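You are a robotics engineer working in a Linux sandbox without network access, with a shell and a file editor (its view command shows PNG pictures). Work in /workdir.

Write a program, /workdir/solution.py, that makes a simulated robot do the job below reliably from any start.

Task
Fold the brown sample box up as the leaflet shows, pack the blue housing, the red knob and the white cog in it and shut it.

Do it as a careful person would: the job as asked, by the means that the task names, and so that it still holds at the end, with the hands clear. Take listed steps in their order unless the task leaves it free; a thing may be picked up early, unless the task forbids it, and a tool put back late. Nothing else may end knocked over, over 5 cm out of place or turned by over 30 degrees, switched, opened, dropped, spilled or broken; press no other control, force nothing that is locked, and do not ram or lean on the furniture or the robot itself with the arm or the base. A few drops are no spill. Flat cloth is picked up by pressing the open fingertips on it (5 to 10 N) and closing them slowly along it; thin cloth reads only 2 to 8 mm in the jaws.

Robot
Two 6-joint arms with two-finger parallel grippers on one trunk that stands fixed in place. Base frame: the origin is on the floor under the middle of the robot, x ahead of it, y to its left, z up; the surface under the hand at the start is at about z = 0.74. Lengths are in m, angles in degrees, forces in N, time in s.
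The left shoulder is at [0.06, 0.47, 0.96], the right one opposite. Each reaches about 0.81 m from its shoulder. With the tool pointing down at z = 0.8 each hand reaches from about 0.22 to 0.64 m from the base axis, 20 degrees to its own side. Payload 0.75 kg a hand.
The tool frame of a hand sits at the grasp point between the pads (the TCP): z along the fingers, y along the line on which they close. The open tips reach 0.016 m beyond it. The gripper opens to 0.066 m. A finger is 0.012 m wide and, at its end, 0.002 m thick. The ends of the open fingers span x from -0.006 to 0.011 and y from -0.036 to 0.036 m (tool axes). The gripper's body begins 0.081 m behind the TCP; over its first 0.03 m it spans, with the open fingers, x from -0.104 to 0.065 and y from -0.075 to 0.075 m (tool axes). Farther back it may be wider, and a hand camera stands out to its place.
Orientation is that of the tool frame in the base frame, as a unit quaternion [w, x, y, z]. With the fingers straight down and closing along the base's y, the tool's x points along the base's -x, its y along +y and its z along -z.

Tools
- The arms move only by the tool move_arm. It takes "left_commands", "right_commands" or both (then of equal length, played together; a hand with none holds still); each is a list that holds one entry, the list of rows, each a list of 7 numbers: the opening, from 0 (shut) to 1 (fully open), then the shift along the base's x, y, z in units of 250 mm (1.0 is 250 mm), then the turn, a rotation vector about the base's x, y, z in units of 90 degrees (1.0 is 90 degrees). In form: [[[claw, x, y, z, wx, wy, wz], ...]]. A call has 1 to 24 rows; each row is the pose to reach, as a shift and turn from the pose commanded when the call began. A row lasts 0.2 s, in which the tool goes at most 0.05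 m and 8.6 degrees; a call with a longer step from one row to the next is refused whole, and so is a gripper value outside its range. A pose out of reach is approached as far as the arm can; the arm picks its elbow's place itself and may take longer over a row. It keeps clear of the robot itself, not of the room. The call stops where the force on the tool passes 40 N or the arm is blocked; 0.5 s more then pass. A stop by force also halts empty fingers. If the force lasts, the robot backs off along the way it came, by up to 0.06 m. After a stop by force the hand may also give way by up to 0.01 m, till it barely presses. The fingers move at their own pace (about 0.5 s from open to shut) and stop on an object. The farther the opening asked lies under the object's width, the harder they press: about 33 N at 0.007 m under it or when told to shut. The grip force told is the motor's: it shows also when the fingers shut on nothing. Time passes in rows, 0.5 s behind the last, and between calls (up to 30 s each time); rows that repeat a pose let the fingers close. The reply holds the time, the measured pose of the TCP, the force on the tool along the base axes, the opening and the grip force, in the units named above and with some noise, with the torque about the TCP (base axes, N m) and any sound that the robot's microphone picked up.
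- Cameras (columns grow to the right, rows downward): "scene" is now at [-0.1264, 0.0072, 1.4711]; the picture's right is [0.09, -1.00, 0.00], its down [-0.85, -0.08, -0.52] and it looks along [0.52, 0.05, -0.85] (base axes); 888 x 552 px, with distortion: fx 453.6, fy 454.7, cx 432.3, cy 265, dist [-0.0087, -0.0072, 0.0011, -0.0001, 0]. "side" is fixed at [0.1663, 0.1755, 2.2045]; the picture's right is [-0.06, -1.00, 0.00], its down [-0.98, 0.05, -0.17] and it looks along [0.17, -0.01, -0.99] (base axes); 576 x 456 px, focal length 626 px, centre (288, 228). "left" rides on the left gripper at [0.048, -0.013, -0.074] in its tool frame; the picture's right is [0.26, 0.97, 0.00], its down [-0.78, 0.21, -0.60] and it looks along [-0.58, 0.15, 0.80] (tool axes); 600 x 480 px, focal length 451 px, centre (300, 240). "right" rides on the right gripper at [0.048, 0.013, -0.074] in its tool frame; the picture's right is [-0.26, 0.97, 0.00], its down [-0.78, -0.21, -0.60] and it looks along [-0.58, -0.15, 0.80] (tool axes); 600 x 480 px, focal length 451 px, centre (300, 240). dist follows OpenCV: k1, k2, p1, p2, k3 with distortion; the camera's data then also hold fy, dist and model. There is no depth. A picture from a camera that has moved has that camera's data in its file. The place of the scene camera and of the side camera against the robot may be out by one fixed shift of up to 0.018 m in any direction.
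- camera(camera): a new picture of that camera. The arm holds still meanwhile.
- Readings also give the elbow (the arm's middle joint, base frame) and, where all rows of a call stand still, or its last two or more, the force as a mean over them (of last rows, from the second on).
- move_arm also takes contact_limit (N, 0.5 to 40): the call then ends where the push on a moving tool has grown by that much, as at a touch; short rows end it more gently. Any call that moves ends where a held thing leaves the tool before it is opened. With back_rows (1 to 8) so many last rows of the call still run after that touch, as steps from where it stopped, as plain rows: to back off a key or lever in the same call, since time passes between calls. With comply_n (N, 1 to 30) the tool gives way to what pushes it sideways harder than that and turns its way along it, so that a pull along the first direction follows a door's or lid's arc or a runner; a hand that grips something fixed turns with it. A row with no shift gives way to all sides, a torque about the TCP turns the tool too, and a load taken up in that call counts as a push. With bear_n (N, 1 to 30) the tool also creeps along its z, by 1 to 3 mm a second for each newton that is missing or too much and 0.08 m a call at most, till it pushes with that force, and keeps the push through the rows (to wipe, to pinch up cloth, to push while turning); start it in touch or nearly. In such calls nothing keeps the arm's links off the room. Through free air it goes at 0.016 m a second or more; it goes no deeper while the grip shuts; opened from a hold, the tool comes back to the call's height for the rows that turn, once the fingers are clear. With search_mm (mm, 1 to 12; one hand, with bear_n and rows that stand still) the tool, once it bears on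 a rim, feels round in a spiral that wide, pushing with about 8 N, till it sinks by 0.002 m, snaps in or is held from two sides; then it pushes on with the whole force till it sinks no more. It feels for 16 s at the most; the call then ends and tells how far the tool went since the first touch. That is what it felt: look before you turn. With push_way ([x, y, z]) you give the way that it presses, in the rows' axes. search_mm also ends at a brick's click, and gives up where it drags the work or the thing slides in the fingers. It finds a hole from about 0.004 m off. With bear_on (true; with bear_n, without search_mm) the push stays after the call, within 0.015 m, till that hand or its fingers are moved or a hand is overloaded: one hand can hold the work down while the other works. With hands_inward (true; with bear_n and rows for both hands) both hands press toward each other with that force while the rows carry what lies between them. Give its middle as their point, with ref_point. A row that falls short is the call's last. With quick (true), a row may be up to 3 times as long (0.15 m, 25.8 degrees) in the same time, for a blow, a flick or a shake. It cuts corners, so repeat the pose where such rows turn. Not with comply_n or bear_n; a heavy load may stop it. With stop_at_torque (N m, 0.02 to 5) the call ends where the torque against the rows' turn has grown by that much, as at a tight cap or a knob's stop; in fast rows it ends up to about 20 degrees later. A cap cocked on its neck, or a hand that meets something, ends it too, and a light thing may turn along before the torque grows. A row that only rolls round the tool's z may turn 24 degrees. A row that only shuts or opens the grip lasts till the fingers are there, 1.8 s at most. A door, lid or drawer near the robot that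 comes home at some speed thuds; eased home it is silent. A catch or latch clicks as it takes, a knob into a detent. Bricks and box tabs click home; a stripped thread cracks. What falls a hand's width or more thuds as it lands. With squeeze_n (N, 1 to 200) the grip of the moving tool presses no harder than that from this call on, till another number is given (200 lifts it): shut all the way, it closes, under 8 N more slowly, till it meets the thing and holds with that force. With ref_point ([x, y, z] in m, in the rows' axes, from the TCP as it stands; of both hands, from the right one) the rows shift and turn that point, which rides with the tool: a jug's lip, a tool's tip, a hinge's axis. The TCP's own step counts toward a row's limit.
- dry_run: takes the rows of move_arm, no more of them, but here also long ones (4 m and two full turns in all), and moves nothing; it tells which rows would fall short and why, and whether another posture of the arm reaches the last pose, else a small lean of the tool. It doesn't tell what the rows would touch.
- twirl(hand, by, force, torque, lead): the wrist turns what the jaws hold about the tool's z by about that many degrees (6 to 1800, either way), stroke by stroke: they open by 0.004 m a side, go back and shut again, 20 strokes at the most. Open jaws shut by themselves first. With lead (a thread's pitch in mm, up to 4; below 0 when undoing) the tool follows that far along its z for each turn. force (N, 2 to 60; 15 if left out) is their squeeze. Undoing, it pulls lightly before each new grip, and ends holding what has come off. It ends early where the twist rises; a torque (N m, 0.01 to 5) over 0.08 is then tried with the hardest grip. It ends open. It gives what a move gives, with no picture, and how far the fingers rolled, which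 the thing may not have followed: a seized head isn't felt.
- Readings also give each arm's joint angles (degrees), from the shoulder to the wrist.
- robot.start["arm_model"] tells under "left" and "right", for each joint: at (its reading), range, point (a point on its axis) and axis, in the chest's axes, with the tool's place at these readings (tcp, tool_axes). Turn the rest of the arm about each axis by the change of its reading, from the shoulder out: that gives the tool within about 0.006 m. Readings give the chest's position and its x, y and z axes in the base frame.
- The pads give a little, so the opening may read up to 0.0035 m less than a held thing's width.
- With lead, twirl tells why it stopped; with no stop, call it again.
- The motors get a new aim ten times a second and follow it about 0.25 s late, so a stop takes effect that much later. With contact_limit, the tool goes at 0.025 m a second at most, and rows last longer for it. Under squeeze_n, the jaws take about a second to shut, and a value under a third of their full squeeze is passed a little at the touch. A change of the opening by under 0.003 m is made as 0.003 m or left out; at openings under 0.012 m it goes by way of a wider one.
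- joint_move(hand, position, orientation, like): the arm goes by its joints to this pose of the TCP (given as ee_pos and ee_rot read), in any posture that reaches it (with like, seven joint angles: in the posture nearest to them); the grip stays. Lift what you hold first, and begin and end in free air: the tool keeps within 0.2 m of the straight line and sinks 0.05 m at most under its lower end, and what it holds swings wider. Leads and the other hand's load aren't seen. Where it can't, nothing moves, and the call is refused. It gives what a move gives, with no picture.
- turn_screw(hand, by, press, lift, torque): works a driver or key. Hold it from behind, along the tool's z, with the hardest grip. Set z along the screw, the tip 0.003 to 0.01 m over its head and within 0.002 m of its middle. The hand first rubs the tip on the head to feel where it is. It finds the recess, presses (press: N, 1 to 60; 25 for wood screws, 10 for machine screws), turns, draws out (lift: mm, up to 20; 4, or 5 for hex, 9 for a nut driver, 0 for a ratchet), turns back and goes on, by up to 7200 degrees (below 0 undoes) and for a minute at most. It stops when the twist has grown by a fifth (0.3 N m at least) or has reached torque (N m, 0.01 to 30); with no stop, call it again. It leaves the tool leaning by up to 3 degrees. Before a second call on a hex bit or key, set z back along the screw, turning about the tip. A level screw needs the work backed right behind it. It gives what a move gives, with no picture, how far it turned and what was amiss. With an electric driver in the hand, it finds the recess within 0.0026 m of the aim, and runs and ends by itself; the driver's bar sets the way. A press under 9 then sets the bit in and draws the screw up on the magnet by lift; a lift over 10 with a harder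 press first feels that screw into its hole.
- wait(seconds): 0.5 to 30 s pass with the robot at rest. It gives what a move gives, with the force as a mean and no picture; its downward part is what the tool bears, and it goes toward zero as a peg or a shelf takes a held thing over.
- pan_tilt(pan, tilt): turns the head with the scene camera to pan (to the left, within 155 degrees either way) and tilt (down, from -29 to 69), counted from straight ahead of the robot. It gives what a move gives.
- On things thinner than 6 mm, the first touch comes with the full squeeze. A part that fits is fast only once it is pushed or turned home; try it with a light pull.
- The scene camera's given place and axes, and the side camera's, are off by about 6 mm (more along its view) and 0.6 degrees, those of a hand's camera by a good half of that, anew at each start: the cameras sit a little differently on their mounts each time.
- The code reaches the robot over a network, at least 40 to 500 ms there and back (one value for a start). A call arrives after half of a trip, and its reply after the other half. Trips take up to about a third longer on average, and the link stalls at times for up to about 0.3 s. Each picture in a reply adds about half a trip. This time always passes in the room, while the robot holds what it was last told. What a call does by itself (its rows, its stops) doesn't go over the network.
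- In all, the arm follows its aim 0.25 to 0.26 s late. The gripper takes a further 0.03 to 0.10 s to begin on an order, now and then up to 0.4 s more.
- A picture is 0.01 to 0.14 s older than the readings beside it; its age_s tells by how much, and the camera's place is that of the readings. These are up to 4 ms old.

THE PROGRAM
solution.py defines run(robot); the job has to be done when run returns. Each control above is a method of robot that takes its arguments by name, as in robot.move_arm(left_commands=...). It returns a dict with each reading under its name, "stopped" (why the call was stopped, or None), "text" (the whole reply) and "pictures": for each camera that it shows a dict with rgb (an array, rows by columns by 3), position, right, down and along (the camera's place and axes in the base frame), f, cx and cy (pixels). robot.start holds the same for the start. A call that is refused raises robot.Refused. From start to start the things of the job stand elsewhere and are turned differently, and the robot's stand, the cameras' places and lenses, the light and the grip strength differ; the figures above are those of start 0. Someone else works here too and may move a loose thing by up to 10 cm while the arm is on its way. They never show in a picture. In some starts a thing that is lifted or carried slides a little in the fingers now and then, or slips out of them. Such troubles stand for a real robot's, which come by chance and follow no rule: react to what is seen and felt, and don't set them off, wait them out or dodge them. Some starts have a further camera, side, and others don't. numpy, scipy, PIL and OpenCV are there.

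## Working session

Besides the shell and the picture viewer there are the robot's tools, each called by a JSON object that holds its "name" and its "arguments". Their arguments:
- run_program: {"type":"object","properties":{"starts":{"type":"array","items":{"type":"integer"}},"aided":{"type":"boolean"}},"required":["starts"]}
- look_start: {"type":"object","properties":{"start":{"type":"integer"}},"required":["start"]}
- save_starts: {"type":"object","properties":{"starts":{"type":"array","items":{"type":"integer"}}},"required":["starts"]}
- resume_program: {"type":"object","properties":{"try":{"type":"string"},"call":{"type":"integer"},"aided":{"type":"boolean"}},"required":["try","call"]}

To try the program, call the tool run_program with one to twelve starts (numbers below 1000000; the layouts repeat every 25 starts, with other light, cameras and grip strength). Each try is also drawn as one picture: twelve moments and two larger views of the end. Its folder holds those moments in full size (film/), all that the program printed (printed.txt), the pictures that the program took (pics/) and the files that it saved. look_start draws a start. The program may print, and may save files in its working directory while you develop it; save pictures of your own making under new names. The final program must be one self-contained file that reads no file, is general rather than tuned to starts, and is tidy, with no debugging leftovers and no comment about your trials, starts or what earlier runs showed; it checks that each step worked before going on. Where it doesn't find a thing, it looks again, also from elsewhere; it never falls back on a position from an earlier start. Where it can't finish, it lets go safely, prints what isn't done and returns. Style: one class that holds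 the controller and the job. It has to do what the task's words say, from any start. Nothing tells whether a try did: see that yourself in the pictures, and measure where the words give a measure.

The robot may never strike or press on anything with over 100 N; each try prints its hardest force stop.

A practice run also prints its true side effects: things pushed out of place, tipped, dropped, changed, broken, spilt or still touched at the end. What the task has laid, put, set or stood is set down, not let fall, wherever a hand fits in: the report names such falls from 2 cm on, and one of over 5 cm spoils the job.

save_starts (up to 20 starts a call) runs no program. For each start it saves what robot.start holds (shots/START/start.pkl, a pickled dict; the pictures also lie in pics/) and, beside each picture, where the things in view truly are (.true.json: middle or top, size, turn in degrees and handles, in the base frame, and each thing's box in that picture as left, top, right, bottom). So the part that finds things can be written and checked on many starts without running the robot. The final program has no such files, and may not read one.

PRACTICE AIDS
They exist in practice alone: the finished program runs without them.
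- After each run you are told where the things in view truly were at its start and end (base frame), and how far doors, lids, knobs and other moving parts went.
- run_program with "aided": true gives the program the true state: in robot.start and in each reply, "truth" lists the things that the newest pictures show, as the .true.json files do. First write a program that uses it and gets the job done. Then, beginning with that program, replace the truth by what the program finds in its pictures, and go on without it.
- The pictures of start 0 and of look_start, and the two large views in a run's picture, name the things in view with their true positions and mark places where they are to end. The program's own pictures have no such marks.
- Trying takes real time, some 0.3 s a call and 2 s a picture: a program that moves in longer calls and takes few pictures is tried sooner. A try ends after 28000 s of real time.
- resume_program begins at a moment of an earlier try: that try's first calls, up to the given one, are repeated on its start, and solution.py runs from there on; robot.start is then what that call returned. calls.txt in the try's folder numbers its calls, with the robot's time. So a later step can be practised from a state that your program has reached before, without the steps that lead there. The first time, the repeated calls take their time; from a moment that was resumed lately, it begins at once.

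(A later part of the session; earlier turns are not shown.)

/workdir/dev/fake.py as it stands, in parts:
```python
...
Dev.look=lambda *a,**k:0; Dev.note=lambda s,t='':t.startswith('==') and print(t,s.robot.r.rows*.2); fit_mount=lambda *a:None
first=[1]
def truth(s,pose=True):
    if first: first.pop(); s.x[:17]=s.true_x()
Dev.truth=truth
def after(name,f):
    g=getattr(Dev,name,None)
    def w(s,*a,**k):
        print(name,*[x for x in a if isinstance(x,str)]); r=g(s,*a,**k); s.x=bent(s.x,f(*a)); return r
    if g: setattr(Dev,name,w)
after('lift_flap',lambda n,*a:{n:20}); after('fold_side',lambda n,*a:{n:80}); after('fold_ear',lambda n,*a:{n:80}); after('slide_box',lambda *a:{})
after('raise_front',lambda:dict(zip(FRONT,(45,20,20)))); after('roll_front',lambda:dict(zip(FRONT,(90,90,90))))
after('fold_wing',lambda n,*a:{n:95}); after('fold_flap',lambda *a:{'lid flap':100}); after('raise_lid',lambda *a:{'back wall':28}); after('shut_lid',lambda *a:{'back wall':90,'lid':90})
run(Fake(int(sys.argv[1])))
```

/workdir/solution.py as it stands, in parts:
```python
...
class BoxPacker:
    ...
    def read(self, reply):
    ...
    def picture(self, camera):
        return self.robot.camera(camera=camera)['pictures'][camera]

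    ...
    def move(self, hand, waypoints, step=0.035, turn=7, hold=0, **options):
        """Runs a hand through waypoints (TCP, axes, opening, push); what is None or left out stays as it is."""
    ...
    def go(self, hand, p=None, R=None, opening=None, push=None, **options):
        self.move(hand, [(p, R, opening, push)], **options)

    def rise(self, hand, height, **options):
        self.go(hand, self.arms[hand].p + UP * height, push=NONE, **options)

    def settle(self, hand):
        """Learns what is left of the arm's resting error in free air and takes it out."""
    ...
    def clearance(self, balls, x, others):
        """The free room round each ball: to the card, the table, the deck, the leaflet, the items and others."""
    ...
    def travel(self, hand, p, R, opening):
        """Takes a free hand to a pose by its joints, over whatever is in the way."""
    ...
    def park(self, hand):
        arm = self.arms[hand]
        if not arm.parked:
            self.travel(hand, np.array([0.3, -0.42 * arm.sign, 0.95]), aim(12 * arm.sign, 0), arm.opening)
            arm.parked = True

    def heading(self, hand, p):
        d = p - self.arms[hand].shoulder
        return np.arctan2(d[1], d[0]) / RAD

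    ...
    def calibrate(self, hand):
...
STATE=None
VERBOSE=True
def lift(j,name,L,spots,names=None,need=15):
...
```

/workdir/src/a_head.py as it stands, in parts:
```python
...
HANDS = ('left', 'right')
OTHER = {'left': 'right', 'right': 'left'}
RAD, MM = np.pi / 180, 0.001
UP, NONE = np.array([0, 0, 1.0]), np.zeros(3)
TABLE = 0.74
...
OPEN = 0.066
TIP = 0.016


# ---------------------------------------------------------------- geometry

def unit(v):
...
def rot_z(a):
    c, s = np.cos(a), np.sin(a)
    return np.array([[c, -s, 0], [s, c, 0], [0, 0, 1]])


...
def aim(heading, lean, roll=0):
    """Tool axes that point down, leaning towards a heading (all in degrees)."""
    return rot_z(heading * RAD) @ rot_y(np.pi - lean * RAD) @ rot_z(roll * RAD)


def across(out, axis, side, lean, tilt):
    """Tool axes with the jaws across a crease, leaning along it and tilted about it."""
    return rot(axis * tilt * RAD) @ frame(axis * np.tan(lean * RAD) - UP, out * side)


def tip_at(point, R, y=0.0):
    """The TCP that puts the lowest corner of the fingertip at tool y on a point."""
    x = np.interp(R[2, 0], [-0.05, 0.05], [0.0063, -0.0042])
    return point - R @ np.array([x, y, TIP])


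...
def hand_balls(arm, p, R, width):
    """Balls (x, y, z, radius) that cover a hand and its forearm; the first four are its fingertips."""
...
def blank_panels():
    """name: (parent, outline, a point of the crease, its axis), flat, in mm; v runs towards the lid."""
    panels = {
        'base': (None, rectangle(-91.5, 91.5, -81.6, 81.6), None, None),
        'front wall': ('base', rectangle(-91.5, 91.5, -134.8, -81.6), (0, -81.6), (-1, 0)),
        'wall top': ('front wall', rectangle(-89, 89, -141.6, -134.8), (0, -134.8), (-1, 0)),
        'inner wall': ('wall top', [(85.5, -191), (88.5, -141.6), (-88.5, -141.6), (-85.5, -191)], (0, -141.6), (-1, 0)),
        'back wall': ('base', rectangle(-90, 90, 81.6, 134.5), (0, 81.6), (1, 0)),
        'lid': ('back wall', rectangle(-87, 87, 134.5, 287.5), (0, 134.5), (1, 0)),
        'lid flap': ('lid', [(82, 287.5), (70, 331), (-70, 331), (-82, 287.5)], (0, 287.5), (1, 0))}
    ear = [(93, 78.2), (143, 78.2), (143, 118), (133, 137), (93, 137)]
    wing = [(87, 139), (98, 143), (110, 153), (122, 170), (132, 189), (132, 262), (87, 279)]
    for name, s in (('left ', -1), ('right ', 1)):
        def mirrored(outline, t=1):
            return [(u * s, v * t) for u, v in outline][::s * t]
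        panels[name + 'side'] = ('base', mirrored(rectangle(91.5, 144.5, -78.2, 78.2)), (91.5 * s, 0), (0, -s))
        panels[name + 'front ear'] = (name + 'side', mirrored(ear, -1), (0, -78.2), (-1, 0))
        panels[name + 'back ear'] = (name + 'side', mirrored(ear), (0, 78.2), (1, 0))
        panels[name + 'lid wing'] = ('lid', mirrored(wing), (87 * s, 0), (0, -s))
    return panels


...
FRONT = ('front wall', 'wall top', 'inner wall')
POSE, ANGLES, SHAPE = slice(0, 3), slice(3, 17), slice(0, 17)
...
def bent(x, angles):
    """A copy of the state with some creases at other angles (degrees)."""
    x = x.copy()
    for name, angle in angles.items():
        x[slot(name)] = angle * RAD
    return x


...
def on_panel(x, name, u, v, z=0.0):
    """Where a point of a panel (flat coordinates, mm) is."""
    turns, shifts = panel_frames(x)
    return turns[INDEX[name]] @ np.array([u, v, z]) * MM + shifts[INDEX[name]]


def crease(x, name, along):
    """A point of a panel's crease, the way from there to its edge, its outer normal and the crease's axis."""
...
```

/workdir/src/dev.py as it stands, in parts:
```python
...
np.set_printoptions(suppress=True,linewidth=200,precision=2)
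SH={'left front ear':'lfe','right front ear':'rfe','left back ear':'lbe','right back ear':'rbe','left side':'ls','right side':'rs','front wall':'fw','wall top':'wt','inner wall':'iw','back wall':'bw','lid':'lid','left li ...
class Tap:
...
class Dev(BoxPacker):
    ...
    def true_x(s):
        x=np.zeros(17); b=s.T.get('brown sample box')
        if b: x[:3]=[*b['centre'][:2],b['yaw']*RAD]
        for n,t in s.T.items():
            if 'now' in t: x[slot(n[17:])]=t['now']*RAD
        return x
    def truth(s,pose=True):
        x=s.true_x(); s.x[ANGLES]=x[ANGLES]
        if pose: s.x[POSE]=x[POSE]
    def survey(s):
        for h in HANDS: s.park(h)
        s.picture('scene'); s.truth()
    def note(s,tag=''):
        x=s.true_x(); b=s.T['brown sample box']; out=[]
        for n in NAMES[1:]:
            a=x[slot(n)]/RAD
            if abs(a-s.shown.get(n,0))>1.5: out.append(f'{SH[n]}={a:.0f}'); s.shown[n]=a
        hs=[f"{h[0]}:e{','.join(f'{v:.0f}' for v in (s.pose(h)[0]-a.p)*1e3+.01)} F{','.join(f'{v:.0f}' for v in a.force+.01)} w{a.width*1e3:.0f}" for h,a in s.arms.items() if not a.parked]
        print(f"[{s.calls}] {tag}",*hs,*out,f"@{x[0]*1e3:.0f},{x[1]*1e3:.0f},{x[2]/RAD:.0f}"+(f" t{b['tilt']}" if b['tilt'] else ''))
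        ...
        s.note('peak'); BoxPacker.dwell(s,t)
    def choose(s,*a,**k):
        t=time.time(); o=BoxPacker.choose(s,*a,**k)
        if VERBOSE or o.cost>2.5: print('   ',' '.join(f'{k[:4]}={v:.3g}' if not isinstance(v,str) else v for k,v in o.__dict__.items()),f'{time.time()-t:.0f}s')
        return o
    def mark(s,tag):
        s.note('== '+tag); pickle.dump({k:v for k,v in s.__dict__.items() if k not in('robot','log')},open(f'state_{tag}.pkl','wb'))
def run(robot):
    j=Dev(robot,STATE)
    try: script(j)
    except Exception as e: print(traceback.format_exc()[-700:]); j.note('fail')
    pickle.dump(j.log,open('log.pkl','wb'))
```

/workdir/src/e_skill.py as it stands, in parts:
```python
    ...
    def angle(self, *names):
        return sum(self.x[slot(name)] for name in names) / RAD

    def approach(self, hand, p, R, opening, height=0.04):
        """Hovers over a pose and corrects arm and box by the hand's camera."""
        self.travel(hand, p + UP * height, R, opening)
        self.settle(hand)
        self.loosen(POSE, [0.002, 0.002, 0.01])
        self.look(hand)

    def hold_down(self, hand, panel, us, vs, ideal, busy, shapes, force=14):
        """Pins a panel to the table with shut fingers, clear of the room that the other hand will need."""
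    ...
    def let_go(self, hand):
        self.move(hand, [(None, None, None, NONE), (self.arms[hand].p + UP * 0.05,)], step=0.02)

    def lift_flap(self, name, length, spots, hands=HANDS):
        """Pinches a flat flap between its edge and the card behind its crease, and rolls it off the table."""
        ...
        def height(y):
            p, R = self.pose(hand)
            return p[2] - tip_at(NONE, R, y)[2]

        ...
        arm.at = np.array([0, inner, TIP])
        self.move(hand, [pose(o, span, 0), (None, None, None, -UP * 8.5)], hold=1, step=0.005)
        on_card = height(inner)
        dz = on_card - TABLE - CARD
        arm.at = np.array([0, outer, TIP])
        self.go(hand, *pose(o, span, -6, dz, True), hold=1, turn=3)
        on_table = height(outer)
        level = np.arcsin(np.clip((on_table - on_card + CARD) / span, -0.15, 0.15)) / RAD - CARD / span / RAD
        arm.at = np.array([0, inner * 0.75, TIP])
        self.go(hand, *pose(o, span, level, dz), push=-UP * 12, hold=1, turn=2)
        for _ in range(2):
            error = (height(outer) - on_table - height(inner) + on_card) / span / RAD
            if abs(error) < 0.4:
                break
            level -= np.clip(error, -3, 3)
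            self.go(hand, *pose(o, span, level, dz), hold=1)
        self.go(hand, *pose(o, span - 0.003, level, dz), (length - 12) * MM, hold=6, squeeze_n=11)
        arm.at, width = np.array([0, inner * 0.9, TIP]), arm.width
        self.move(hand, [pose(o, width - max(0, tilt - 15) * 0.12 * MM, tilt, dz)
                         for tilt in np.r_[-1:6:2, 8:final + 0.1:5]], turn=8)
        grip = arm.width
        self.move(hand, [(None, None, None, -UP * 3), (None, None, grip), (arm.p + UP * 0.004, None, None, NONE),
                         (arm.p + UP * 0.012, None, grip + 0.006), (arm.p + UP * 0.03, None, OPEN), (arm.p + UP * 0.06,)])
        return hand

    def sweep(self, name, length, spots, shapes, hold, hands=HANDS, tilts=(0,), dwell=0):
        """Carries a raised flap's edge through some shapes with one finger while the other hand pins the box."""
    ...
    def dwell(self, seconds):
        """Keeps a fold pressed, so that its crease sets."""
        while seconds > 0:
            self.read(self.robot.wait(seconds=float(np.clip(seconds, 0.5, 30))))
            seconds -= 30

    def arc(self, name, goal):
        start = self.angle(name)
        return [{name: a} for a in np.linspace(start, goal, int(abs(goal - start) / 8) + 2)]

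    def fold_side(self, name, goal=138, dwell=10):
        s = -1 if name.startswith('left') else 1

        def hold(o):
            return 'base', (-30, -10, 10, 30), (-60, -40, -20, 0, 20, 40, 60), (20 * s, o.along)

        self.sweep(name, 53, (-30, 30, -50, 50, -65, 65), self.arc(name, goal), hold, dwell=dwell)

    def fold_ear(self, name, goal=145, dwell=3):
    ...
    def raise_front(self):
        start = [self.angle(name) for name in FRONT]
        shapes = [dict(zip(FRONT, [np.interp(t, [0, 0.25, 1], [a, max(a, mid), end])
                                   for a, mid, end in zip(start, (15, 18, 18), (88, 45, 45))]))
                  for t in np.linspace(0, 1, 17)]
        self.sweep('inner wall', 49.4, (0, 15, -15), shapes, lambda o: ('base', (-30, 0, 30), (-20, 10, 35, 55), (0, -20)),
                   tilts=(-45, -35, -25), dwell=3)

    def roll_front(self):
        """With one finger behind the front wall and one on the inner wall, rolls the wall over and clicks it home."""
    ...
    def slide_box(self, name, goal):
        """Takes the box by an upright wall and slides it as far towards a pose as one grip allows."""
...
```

View /tmp/b.png

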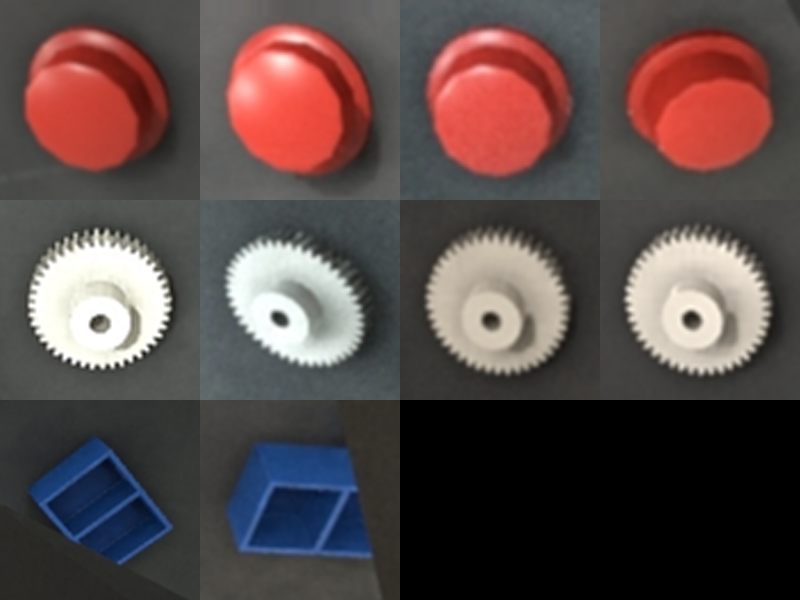

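```bash
cd /workdir; python3 - <<'E'
s=open('src/e_skill.py').read()
old=s[s.index("        arm.at = np.array([0, inner * 0.75, TIP])"):s.index("        grip = arm.width\n")]
new='''        arm.at = np.array([0, inner * 0.9, TIP])
        self.go(hand, *pose(o, span, level + 0.4, dz), push=-UP * 18, hold=1, turn=2)
        for _ in range(2):
            error = (height(outer) - on_table - height(inner) + on_card) / span / RAD - 0.4
            if abs(error) < 0.35:
                break
            level -= np.clip(error, -3, 3)
            self.go(hand, *pose(o, span, level + 0.4, dz), hold=1)
        self.go(hand, *pose(o, span - 0.003, level + 0.4, dz), (length + 3) * MM, hold=3, squeeze_n=10)
        self.note('squeeze')
        width = arm.width
        self.move(hand, [(*pose(o, width - max(0, tilt - 15) * 0.2 * MM, tilt, dz), (length + np.interp(tilt, [6, 20], [3, -10])) * MM)
                         for tilt in (level + 2, level + 5, 10, 17, 24, 31, final)], turn=8)
        self.note('rolled')
'''
s=s.replace(old,new)
s+='''
    def fold_wing(self, name, goal=165, dwell=20):
        s = -1 if name.startswith('left') else 1
        self.sweep(name, 45, (235, 250, 215, 200), self.arc(name, goal),
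                   lambda o: ('lid', (-30, -10, 10, 30), (150, 170, 190, 215, 245, 270), (15 * s, o.along)), dwell=dwell)

    def fold_flap(self, goal=165, dwell=20):
        self.sweep('lid flap', 43.5, (0, 25, -25, 45, -45), self.arc('lid flap', goal),
                   lambda o: ('lid', (-45, -20, 0, 20, 45), (150, 170, 190, 210), (0, 220)), tilts=(-15, 0, -25), dwell=dwell)

    def raise_lid(self):
        """Takes the lid by its flap and bends it up far enough for a finger to get under it."""
        start = self.angle('back wall'), self.angle('lid')
        flap = self.angle('lid flap')

        def pose(o, t):
            wall, lid = start[0] + (36 - start[0]) * t, start[1] + (20 - start[1]) * t
            x = bent(self.x, {'back wall': wall, 'lid': lid, 'lid flap': flap - 15 * t})
            c, way, _, axis = crease(x, 'lid flap', o.along)
            R = across(np.cross(UP, axis), axis, o.side, o.lean, wall + lid + flap - 15 * t - 90)
            return tip_at(c + way * 0.02, R), R, 0.004, x

        def keys(o):
            return [pose(o, t) for t in (0, 0.5, 1)]

        o = self.choose(keys, lambda o: abs(o.along) / 100 + abs(o.lean) / 40, hand=HANDS, along=(0, 25, -25),
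                        side=(1, -1), lean=(0, 15, -15, 30, -30))
        hand = o.hand
        self.hold_tray(OTHER[hand], 40, keys(o))
        p, R = pose(o, 0)[:2]
        self.approach(hand, p - R[:, 2] * 0.05, R, 0.03, 0)
        self.go(hand, p, step=0.02, hold=1)
        self.settle(hand)
        self.go(hand, opening=0, hold=5, squeeze_n=15)
        self.move(hand, [pose(o, t)[:2] for t in np.linspace(0, 1, 11)[1:]], hold=1)
        self.dwell(5)
        self.move(hand, [pose(o, t)[:2] for t in np.linspace(1, 0.35, 6)[1:]])
        self.go(hand, opening=0.03, hold=2)
        self.go(hand, self.arms[hand].p - self.arms[hand].R[:, 2] * 0.05)
        self.park(hand)
        self.let_go(OTHER[hand])

    def hold_tray(self, hand, v, keys):
        self.hold_down(hand, 'base', (-60, -45, -20, 0, 20, 45, 60), (-40, -25, -10, 10, 35, 55), (0, v),
                       self.balls(OTHER[hand], keys), [key[3] for key in keys])

    def shut_lid(self):
        """Pushes the lid up from below, slides down to its crease to stand the back wall up, and closes it."""
        wall, lid = self.angle('back wall'), self.angle('lid')
        stages = np.array([(wall - 5, lid - 4, 135, 55), (max(wall, 35), max(lid, 20), 135, 55), (55, 30, 110, 60),
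                           (72, 30, 60, 60), (88, 28, 32, 55), (93, 50, 32, 45), (93, 70, 32, 35), (93, 92, 32, 30)])
        stages = [a + (b - a) * t for a, b in zip(stages, stages[1:]) for t in (0, 1 / 3, 2 / 3)] + [stages[-1]]

        def pose(o, stage):
            wall, lid, radius, lean = stage
            x = bent(self.x, {'back wall': wall, 'lid': lid})
            c, way, normal, _ = crease(x, 'lid', 0)
            R = aim(self.x[2] / RAD - 90 + o.turn, lean, o.roll)
            return c + way * radius * MM + normal * 0.004 - R[:, 2] * TIP, R, 0, x

        def keys(o):
            return [pose(o, stage) for stage in stages[::3]]

        o = self.choose(keys, lambda o: abs(o.turn) / 40 + abs(o.roll) / 200, hand=HANDS, turn=(0, 15, -15, 30, -30),
                        roll=(0, 45, -45, 90, -90))
        hand = o.hand
        self.hold_tray(OTHER[hand], -25, keys(o)[:5])
        p, R = pose(o, stages[0])[:2]
        self.approach(hand, p + on_panel(self.x, 'base', 0, 50) - on_panel(self.x, 'base', 0, 0), R, 0, 0)
        self.go(hand, p, step=0.02, hold=1)
        for i in range(1, len(stages), 3):
            self.move(hand, [pose(o, stage)[:2] for stage in stages[i:i + 3]], step=0.012, hold=1)
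            self.note('lid')
            if i == 10:
                self.let_go(OTHER[hand])
                self.x = pose(o, stages[12])[3]
                self.park(OTHER[hand])
            if i >= 13:
                self.picture('scene')
        self.dwell(5)
        self.rise(hand, 0.08)

    def transfer(self, name, spots):
        """Picks an item up and sets it down on the best of some spots, carrying it as low as can be."""
        item = self.items[name]
        del self.items[name]
        oblong = name == 'housing'

        def pose(o, spot, spin=0):
            ahead = self.heading(o.hand, item.centre)
            if oblong:
                ahead += (item.yaw / RAD - ahead + 90) % 180 - 90
            R = aim(ahead + o.turn + spin, o.lean)
            return spot + UP * (ITEMS[name].grip - TIP * R[2, 2] * 0) - R[:, 2] * 0.012 + UP * 0.004 * np.cos(o.lean * RAD), R

        foot = np.r_[item.centre[:2], TABLE]

        def keys(o):
            return [(*pose(o, foot), OPEN, self.x), (*pose(o, spots[o.spot], o.spin), ITEMS[name].width + 0.008, self.x)]

        try:
            o = self.choose(keys, lambda o: o.spot / 10 + abs(o.turn) / 200 + abs(o.spin) / 300 + abs(o.lean) / 40, hand=HANDS,
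                            spot=range(len(spots)), turn=(0,) if oblong else (0, 30, -30, 60, -60, 90, -90),
                            spin=(0, 30, -30, 60, -60, 90, -90), lean=(0, 10, -10, 20, -20, 30, 40))
        finally:
            self.items[name] = item
        hand, arm = o.hand, self.arms[o.hand]
        self.park(OTHER[hand])
        self.travel(hand, pose(o, foot)[0] + UP * 0.06, pose(o, foot)[1], OPEN)
        self.settle(hand)
        self.picture(hand)
        self.go(hand, *pose(o, foot), step=0.02, hold=1)
        self.settle(hand)
        self.go(hand, opening=0, hold=5, squeeze_n=18)
        self.note('gripped')
        del self.items[name]
        (p0, R0), (p1, R1) = pose(o, foot), pose(o, spots[o.spot], o.spin)
        ring = np.array([[np.cos(a), np.sin(a), 0, 0] for a in np.arange(10) * np.pi / 5]) * item.radius
        route, heights = [], []
        for t in np.linspace(0, 1, int(np.linalg.norm(p1 - p0) / 0.015) + 3):
            p, R = p0 + (p1 - p0) * t, rot_z(o.spin * RAD * t) @ R0
            balls = np.vstack([hand_balls(arm, p, R, arm.width), ring + [*(foot + (spots[o.spot] - foot) * t), 0]])
            route.append((p, R))
            heights.append(next((h for h in np.arange(0.014, 0.2, 0.006)
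                                 if self.clearance(balls + [0, 0, h, 0], self.x, ()).min() > 0.008), 0.2))
        heights = [max(heights[max(0, i - 1):i + 2]) for i in range(len(heights))]
        self.move(hand, [(p + UP * h, R) for (p, R), h in zip(route, heights)], step=0.025, hold=1)
        self.settle(hand)
        self.go(hand, p1, step=0.012, hold=1)
        self.note('set down')
        self.go(hand, opening=min(OPEN, arm.width + 0.01), hold=2)
        item.centre = spots[o.spot] + UP * 0.01
        self.items[name] = item
        self.rise(hand, 0.07, step=0.025)
'''
s=s.replace("(ITEMS[name].grip - TIP * R[2, 2] * 0) - R[:, 2] * 0.012 + UP * 0.004 * np.cos(o.lean * RAD)","(ITEMS[name].grip + 0.004) - R[:, 2] * 0.012")
open('src/e_skill.py','w').write(s)
s=open('src/a_head.py').read()
s=s.replace("TIP = 0.016\n","""TIP = 0.016
ITEMS = {'housing': SimpleNamespace(width=0.044, radius=0.04, grip=0.004),
         'knob': SimpleNamespace(width=0.032, radius=0.021, grip=0.007),
         'cog': SimpleNamespace(width=0.041, radius=0.021, grip=0.002)}
""")
open('src/a_head.py','w').write(s)
s=open('src/dev.py').read()
s=s.replace("        if pose: s.x[POSE]=x[POSE]\n","""        if pose: s.x[POSE]=x[POSE]
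        for n,t in s.T.items():
            if n in('blue housing','red knob','white cog'): k=n.split()[1]; s.items[k]=SimpleNamespace(centre=np.array(t['centre']),yaw=t['yaw']*RAD,radius=ITEMS[k].radius)
""")
s=s.replace("traceback.format_exc()[-700:]","repr(e)[:300],[(f.name,f.lineno) for f in traceback.extract_tb(e.__traceback__)][-4:]")
s=s.replace("""    def choose(s,*a,**k):""","""    def choose(s,*a,**k):""").replace("if VERBOSE or o.cost>2.5","if VERBOSE or o.cost>2")
open('src/dev.py','w').write(s)
s=open('dev/fake.py').read()
s=s.replace("    if first: first.pop(); s.x[:17]=s.true_x()","    if first: first.pop(); t0(s)").replace("first=[1]","first=[1]; t0=Dev.truth; VERBOSE=True").replace("after('slide_box',lambda *a:{})","after('slide_box',lambda *a:{}); after('transfer',lambda *a:{})").replace("{'back wall':28}","{'back wall':14,'lid':5}")
open('dev/fake.py','w').write(s)
E
sed -i 's/VERBOSE=True/VERBOSE=False/' build.py
cat > dev/s1.py <<'E'
def lift(j,name,L,spots,names=None,need=14):
    for _ in range(4):
        j.lift_flap(name,L,spots); j.survey(); j.note('lift')
        if j.angle(*(names or [name]))>need: return
    raise RuntimeError('no lift')
def first(j):
    j.truth(); j.robot.pan_tilt(pan=0,tilt=55); j.survey()
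    for h in HANDS: j.calibrate(h); j.park(h)
    j.transfer('cog',[np.array([.5,-.44,TABLE])]); j.survey(); j.transfer('knob',[np.array([.56,-.38,TABLE])]); j.survey()
def side(n):
    def f(j):
        lift(j,n,53,(-40,40,-60,60)); j.fold_side(n)
        if n=='left side': j.survey(); j.slide_box(n,np.array([.39,-.08,0]))
    return f
def wing(n): return lambda j:(lift(j,n,45,(225,205,245)),j.fold_wing(n))
def pack(j):
    for n,uv in(('housing',(0,32)),('knob',(42,-27)),('cog',(-42,-27))): j.transfer(n,[on_panel(j.x,'base',*uv,1.5)]); j.survey()
STEPS=[('first',first),('ls',side('left side')),('rs',side('right side'))]+[(SH[n],lambda j,n=n:j.fold_ear(n)) for n in('left front ear','right front ear','left back ear','right back ear')]+[
 ('iw',lambda j:lift(j,'inner wall',49.4,(0,15,-15),FRONT)),('raised',lambda j:j.raise_front()),('rolled',lambda j:j.roll_front()),('pack',pack),
 ('lw',wing('left lid wing')),('rw',wing('right lid wing')),('fl',lambda j:(lift(j,'lid flap',43.5,(0,20,-20)),j.fold_flap())),('up',lambda j:j.raise_lid()),('shut',lambda j:j.shut_lid())]
def script(j):
    tags=[t for t,_ in STEPS]; a=tags.index(FROM)+1 if FROM else 0
    for t,f in STEPS[a:tags.index(TO)+1]: f(j); j.survey(); j.mark(t)
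E
cat > build.py <<'E'
import sys,base64,glob,pickle
"""build.py script.py TO [run FROM]"""
src=''.join(open(f).read() for f in sorted(glob.glob('src/[a-f]_*.py')))
state=None; FROM=None
if len(sys.argv)>3:
    FROM=sys.argv[4]; f=glob.glob(f'runs/{sys.argv[3]}*/state_{FROM}.pkl')[0]; raw=open(f,'rb').read(); state=base64.b64encode(raw).decode()
    print(f,'call',pickle.loads(raw)['calls'])
open('solution.py','w').write(src+open('src/dev.py').read()+f'\nSTATE={state!r}\nVERBOSE=False\nFROM={FROM!r}\nTO={sys.argv[2]!r}\n'+open(sys.argv[1]).read())
E
python3 build.py dev/s1.py shut; python3 dev/fake.py 4 | sed -n '1,8p;/== rolled/,$p'; python3 build.py dev/s1.py rolled
```

```text
    left v=120 lean=0 cost=0.251 0s
    right v=-60 lean=0 cost=0.534 0s
transfer cog
    right spot=0 turn=0 spin=0 lean=0 cost=0.0479 0s
transfer knob
    right spot=0 turn=0 spin=30 lean=0 cost=0.148 0s
== first 43.800000000000004
lift_flap left side
== rolled 273.40000000000003
transfer housing
    left spot=0 turn=0 spin=0 lean=20 cost=27.9 0s
transfer knob
    right spot=0 turn=30 spin=30 lean=0 cost=0.308 0s
transfer cog
    right spot=0 turn=0 spin=60 lean=0 cost=0.219 0s
== pack 324.40000000000003
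lift_flap left lid wing
    left alon=225 side=-1 lean=0 cost=0.0653 0s
fold_wing left lid wing
    left alon=235 side=-1 lean=15 tilt=0 cost=0.144 0s
    right u=30 v=150 turn=40 lean=35 roll=-90 cost=14.3 3s
== lw 369.8
lift_flap right lid wing
    left alon=245 side=1 lean=0 cost=0.196 0s
fold_wing right lid wing
    left alon=235 side=-1 lean=15 tilt=0 cost=0.236 0s
    right u=-10 v=170 turn=-20 lean=35 roll=0 cost=1.38 2s
== rw 410.20000000000005
lift_flap lid flap
    left alon=0 side=1 lean=0 cost=0.0648 0s
fold_flap
    left alon=0 side=1 lean=-15 tilt=-15 cost=0.101 0s
    right u=-45 v=150 turn=-20 lean=25 roll=45 cost=1.34 2s
== fl 445.8
raise_lid
    left alon=-25 side=-1 lean=30 cost=1.85 0s
    right u=0 v=-25 turn=0 lean=15 roll=0 cost=0.982 1s
== up 471.40000000000003
shut_lid
    left turn=0 roll=-45 cost=0.704 0s
    right u=0 v=-25 turn=20 lean=15 roll=90 cost=0.54 0s
== shut 496.0
```

{"name": "run_program", "arguments": {"starts": [4], "aided": true}}

```text
start 4: the program ran to its end; ended at 176 s after 103 calls; force stops 0; side effects: none; picture: runs/027_start4/film.png
truly, at the start (base frame, m): brown sample box middle [0.435, -0.02, 0.741], turned -2.0 degrees; blue housing middle [0.62, 0.39, 0.75], turned 100.0 degrees; brown sample box inside top [0.435, -0.019, 0.743], turned -2.0 degrees; red knob middle [0.516, -0.27, 0.75], turned -91.0 degrees; white cog middle [0.295, -0.218, 0.75], turned -129.0 degrees; brown sample box left back ear middle [0.321, 0.091, 0.741], turned to 0.0 degrees (shut 90.0, open 0.0); brown sample box left lid wing middle [0.335, 0.198, 0.741], turned to 0.0 degrees (shut 90.0, open 0.0); brown sample box back wall middle [0.438, 0.088, 0.741], turned to -0.0 degrees (shut 90.0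, open 0.0); brown sample box left side middle [0.317, -0.016, 0.741], turned to 0.0 degrees (shut 90.0, open 0.0); brown sample box lid middle [0.442, 0.191, 0.741], turned to 0.0 degrees (shut 90.0, open 0.0); brown sample box left front ear middle [0.313, -0.124, 0.741], turned to -0.0 degrees (shut 90.0, open 0.0); brown sample box front wall middle [0.431, -0.129, 0.741], turned to -0.0 degrees (shut 90.0, open 0.0); brown sample box wall top middle [0.43, -0.158, 0.741], turned to -0.0 degrees (shut 90.0, open 0.0); brown sample box inner wall middle [0.429, -0.188, 0.741], turned to -0.0 degrees (shut 90.0, open 0.0); brown sample box lid flap middle [0.446, 0.289, 0.741], turned to 0.0 degrees (shut 90.0, open 0.0); brown sample box right back ear middle [0.556, 0.083, 0.741], turned to 0.0 degrees (shut 90.0, open 0.0)
truly, at the end (base frame, m): brown sample box middle [0.435, -0.02, 0.742], turned -2.0 degrees; blue housing middle [0.62, 0.39, 0.75], turned 100.0 degrees; brown sample box inside top [0.435, -0.018, 0.743], turned -2.0 degrees; red knob middle [0.562, -0.378, 0.75], turned -60.0 degrees; white cog middle [0.499, -0.439, 0.75], turned -128.0 degrees; brown sample box lid flap middle [0.446, 0.289, 0.741], turned to -0.0 degrees (shut 90.0, open 0.0); brown sample box left lid wing middle [0.335, 0.198, 0.742], turned to 0.0 degrees (shut 90.0, open 0.0); brown sample box inner wall middle [0.429, -0.188, 0.742], turned to -0.0 degrees (shut 90.0, open 0.0); brown sample box lid middle [0.442, 0.191, 0.742], turned to -0.0 degrees (shut 90.0, open 0.0); brown sample box wall top middle [0.43, -0.158, 0.742], turned to -0.0 degrees (shut 90.0, open 0.0); brown sample box left front ear middle [0.313, -0.123, 0.742], turned to 0.0 degrees (shut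 90.0, open 0.0); spacer tube middle [0.325, -0.757, 0.828], turned -90.0 degrees; brown sample box front wall middle [0.431, -0.128, 0.742], turned to 0.0 degrees (shut 90.0, open 0.0); brown sample box left back ear middle [0.321, 0.092, 0.742], turned to 0.0 degrees (shut 90.0, open 0.0); brown sample box right lid wing middle [0.55, 0.191, 0.742], turned to 0.0 degrees (shut 90.0, open 0.0); trimmed frame middle [0.517, -0.726, 0.815], turned 179.0 degrees
truly, parts that move: brown sample box left back ear turns from 90 (shut) to 0 (open) degrees: 0 at the start, 0 to 0 on the way, 0 at the end; brown sample box left lid wing turns from 90 (shut) to 0 (open) degrees: 0 at the start, 0 to 0 on the way, 0 at the end; brown sample box back wall turns from 90 (shut) to 0 (open) degrees: -0 at the start, -0 to -0 on the way, 0 at the end; brown sample box left side turns from 90 (shut) to 0 (open) degrees: 0 at the start, 0 to 0.3 on the way, 0 at the end; brown sample box lid turns from 90 (shut) to 0 (open) degrees: 0 at the start, 0 to 0 on the way, -0 at the end; brown sample box left front ear turns from 90 (shut) to 0 (open) degrees: -0 at the start, -0 to -0 on the way, 0 at the end; brown sample box front wall turns from 90 (shut) to 0 (open) degrees: -0 at the start, -0 to -0 on the way, 0 at the end; brown sample box wall top turns from 90 (shut) to 0 (open) degrees: -0 at the start, -0 to -0 on the way, -0 at the end
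[20] gripped r:e-1,1,-1 F0,0,5 w40 @435,-20,-2
[24] set down r:e-4,-1,-2 F-1,-0,4 w40 @435,-20,-2
[34] gripped r:e-1,-0,-2 F2,1,3 w32 @435,-20,-2
[38] set down r:e-0,1,-0 F-6,-1,3 w32 @435,-20,-2
[43] == first @435,-20,-2
[54] squeeze r:e-1,-1,0 F-7,-9,24 w61 @435,-20,-2
[55] rolled r:e2,-3,-5 F-3,-2,16 w44 @435,-20,-2
[58] lift @435,-20,-2
[69] squeeze r:e-1,-3,0 F-6,-10,27 w61 @435,-20,-2
[70] rolled r:e2,-5,-5 F-1,-3,18 w44 @435,-20,-2
[73] lift @435,-20,-2
[84] squeeze r:e-1,-1,0 F-4,-7,24 w62 @435,-20,-2
[85] rolled r:e4,-4,-5 F-0,-2,15 w42 @435,-20,-2
[88] lift @435,-20,-2
[99] squeeze r:e-1,-1,0 F-4,-6,22 w60 @435,-20,-2
[100] rolled r:e1,-3,-4 F-3,-4,18 w44 @435,-20,-2
[103] lift @435,-20,-2
RuntimeError('no lift') [('run', 1045), ('script', 1075), ('f', 1064), ('lift', 1057)]
[103] fail @435,-20,-2
```

```bash
cd /workdir && ls -la . src dev && wc -l src/*.py && cat build.py
```

```text
.:
total 96
drwxr-xr-x  9 agent agent  4096 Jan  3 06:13 .
drwxr-xr-x 22 root  root   4096 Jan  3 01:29 ..
-rw-r--r--  1 agent agent   531 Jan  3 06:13 build.py
drwxr-xr-x  2 agent agent  4096 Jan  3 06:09 dev
-rwxr-xr-x  1 agent agent   189 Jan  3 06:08 last.sh
drwxr-xr-x  2 agent agent  4096 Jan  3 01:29 pics
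drwxr-xr-x 31 agent agent  4096 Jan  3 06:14 runs
drwxr-xr-x 15 agent agent  4096 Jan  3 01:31 shots
-rw-r--r--  1 agent agent 53030 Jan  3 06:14 solution.py
drwxr-xr-x  2 agent agent  4096 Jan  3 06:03 src
drwxr-xr-x  3 agent agent  4096 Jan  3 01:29 start0
drwxr-xr-x  2 agent agent  4096 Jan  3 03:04 v

dev:
total 160
drwxr-xr-x 2 agent agent 4096 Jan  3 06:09 .
drwxr-xr-x 9 agent agent 4096 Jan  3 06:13 ..
-rw-r--r-- 1 agent agent 6435 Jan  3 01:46 base.py
-rw-r--r-- 1 agent agent 7650 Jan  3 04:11 c1.py
-rw-r--r-- 1 agent agent 1137 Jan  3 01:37 e1.py
-rw-r--r-- 1 agent agent  771 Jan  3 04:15 e10.py
-rw-r--r-- 1 agent agent 1445 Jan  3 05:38 e11.py
-rw-r--r-- 1 agent agent 1857 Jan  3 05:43 e12.py
-rw-r--r-- 1 agent agent 1213 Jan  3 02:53 e2.py
-rw-r--r-- 1 agent agent 1037 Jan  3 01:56 e3.py
-rw-r--r-- 1 agent agent  645 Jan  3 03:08 e4.py
-rw-r--r-- 1 agent agent 1414 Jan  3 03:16 e5.py
-rw-r--r-- 1 agent agent 1594 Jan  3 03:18 e6.py
-rw-r--r-- 1 agent agent 1494 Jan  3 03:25 e7.py
-rw-r--r-- 1 agent agent 1161 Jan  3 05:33 e8.py
-rw-r--r-- 1 agent agent  953 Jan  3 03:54 e9.py
-rw-r--r-- 1 agent agent 2444 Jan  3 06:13 fake.py
-rw-r--r-- 1 agent agent 2905 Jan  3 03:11 fing.py
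-rw-r--r-- 1 agent agent 1336 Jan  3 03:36 fitarm.py
-rw-r--r-- 1 agent agent  828 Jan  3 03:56 fitk.py
-rw-r--r-- 1 agent agent 4252 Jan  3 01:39 flat.py
-rw-r--r-- 1 agent agent 1195 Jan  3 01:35 geo.py
-rw-r--r-- 1 agent agent 1730 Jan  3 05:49 handov.py
-rw-r--r-- 1 agent agent 2082 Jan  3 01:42 kin.py
-rw-r--r-- 1 agent agent  623 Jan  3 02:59 kin2.py
-rw-r--r-- 1 agent agent 1154 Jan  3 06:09 lg.py
-rw-r--r-- 1 agent agent  788 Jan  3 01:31 mont.py
-rw-r--r-- 1 agent agent 5671 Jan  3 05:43 p1.py
-rw-r--r-- 1 agent agent  767 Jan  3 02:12 plot.py
-rw-r--r-- 1 agent agent 1336 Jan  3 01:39 rect.py
-rw-r--r-- 1 agent agent 1523 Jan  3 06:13 s1.py
-rw-r--r-- 1 agent agent  517 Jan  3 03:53 show.py
-rw-r--r-- 1 agent agent 1184 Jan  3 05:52 top.py
-rw-r--r-- 1 agent agent 9044 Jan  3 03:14 vis1.py

src:
total 68
drwxr-xr-x 2 agent agent  4096 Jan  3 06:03 .
drwxr-xr-x 9 agent agent  4096 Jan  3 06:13 ..
-rw-r--r-- 1 agent agent  9410 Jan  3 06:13 a_head.py
-rw-r--r-- 1 agent agent  5850 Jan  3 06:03 b_image.py
-rw-r--r-- 1 agent agent  9510 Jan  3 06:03 c_motion.py
-rw-r--r-- 1 agent agent  3203 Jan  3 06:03 d_see.py
-rw-r--r-- 1 agent agent  3366 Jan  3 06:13 dev.py
-rw-r--r-- 1 agent agent 20120 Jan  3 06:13 e_skill.py
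  237 src/a_head.py
  124 src/b_image.py
  182 src/c_motion.py
   61 src/d_see.py
   57 src/dev.py
  386 src/e_skill.py
 1047 total
import sys,base64,glob,pickle
"""build.py script.py TO [run FROM]"""
src=''.join(open(f).read() for f in sorted(glob.glob('src/[a-f]_*.py')))
state=None; FROM=None
if len(sys.argv)>3:
    FROM=sys.argv[4]; f=glob.glob(f'runs/{sys.argv[3]}*/state_{FROM}.pkl')[0]; raw=open(f,'rb').read(); state=base64.b64encode(raw).decode()
    print(f,'call',pickle.loads(raw)['calls'])
open('solution.py','w').write(src+open('src/dev.py').read()+f'\nSTATE={state!r}\nVERBOSE=False\nFROM={FROM!r}\nTO={sys.argv[2]!r}\n'+open(sys.argv[1]).read())
```

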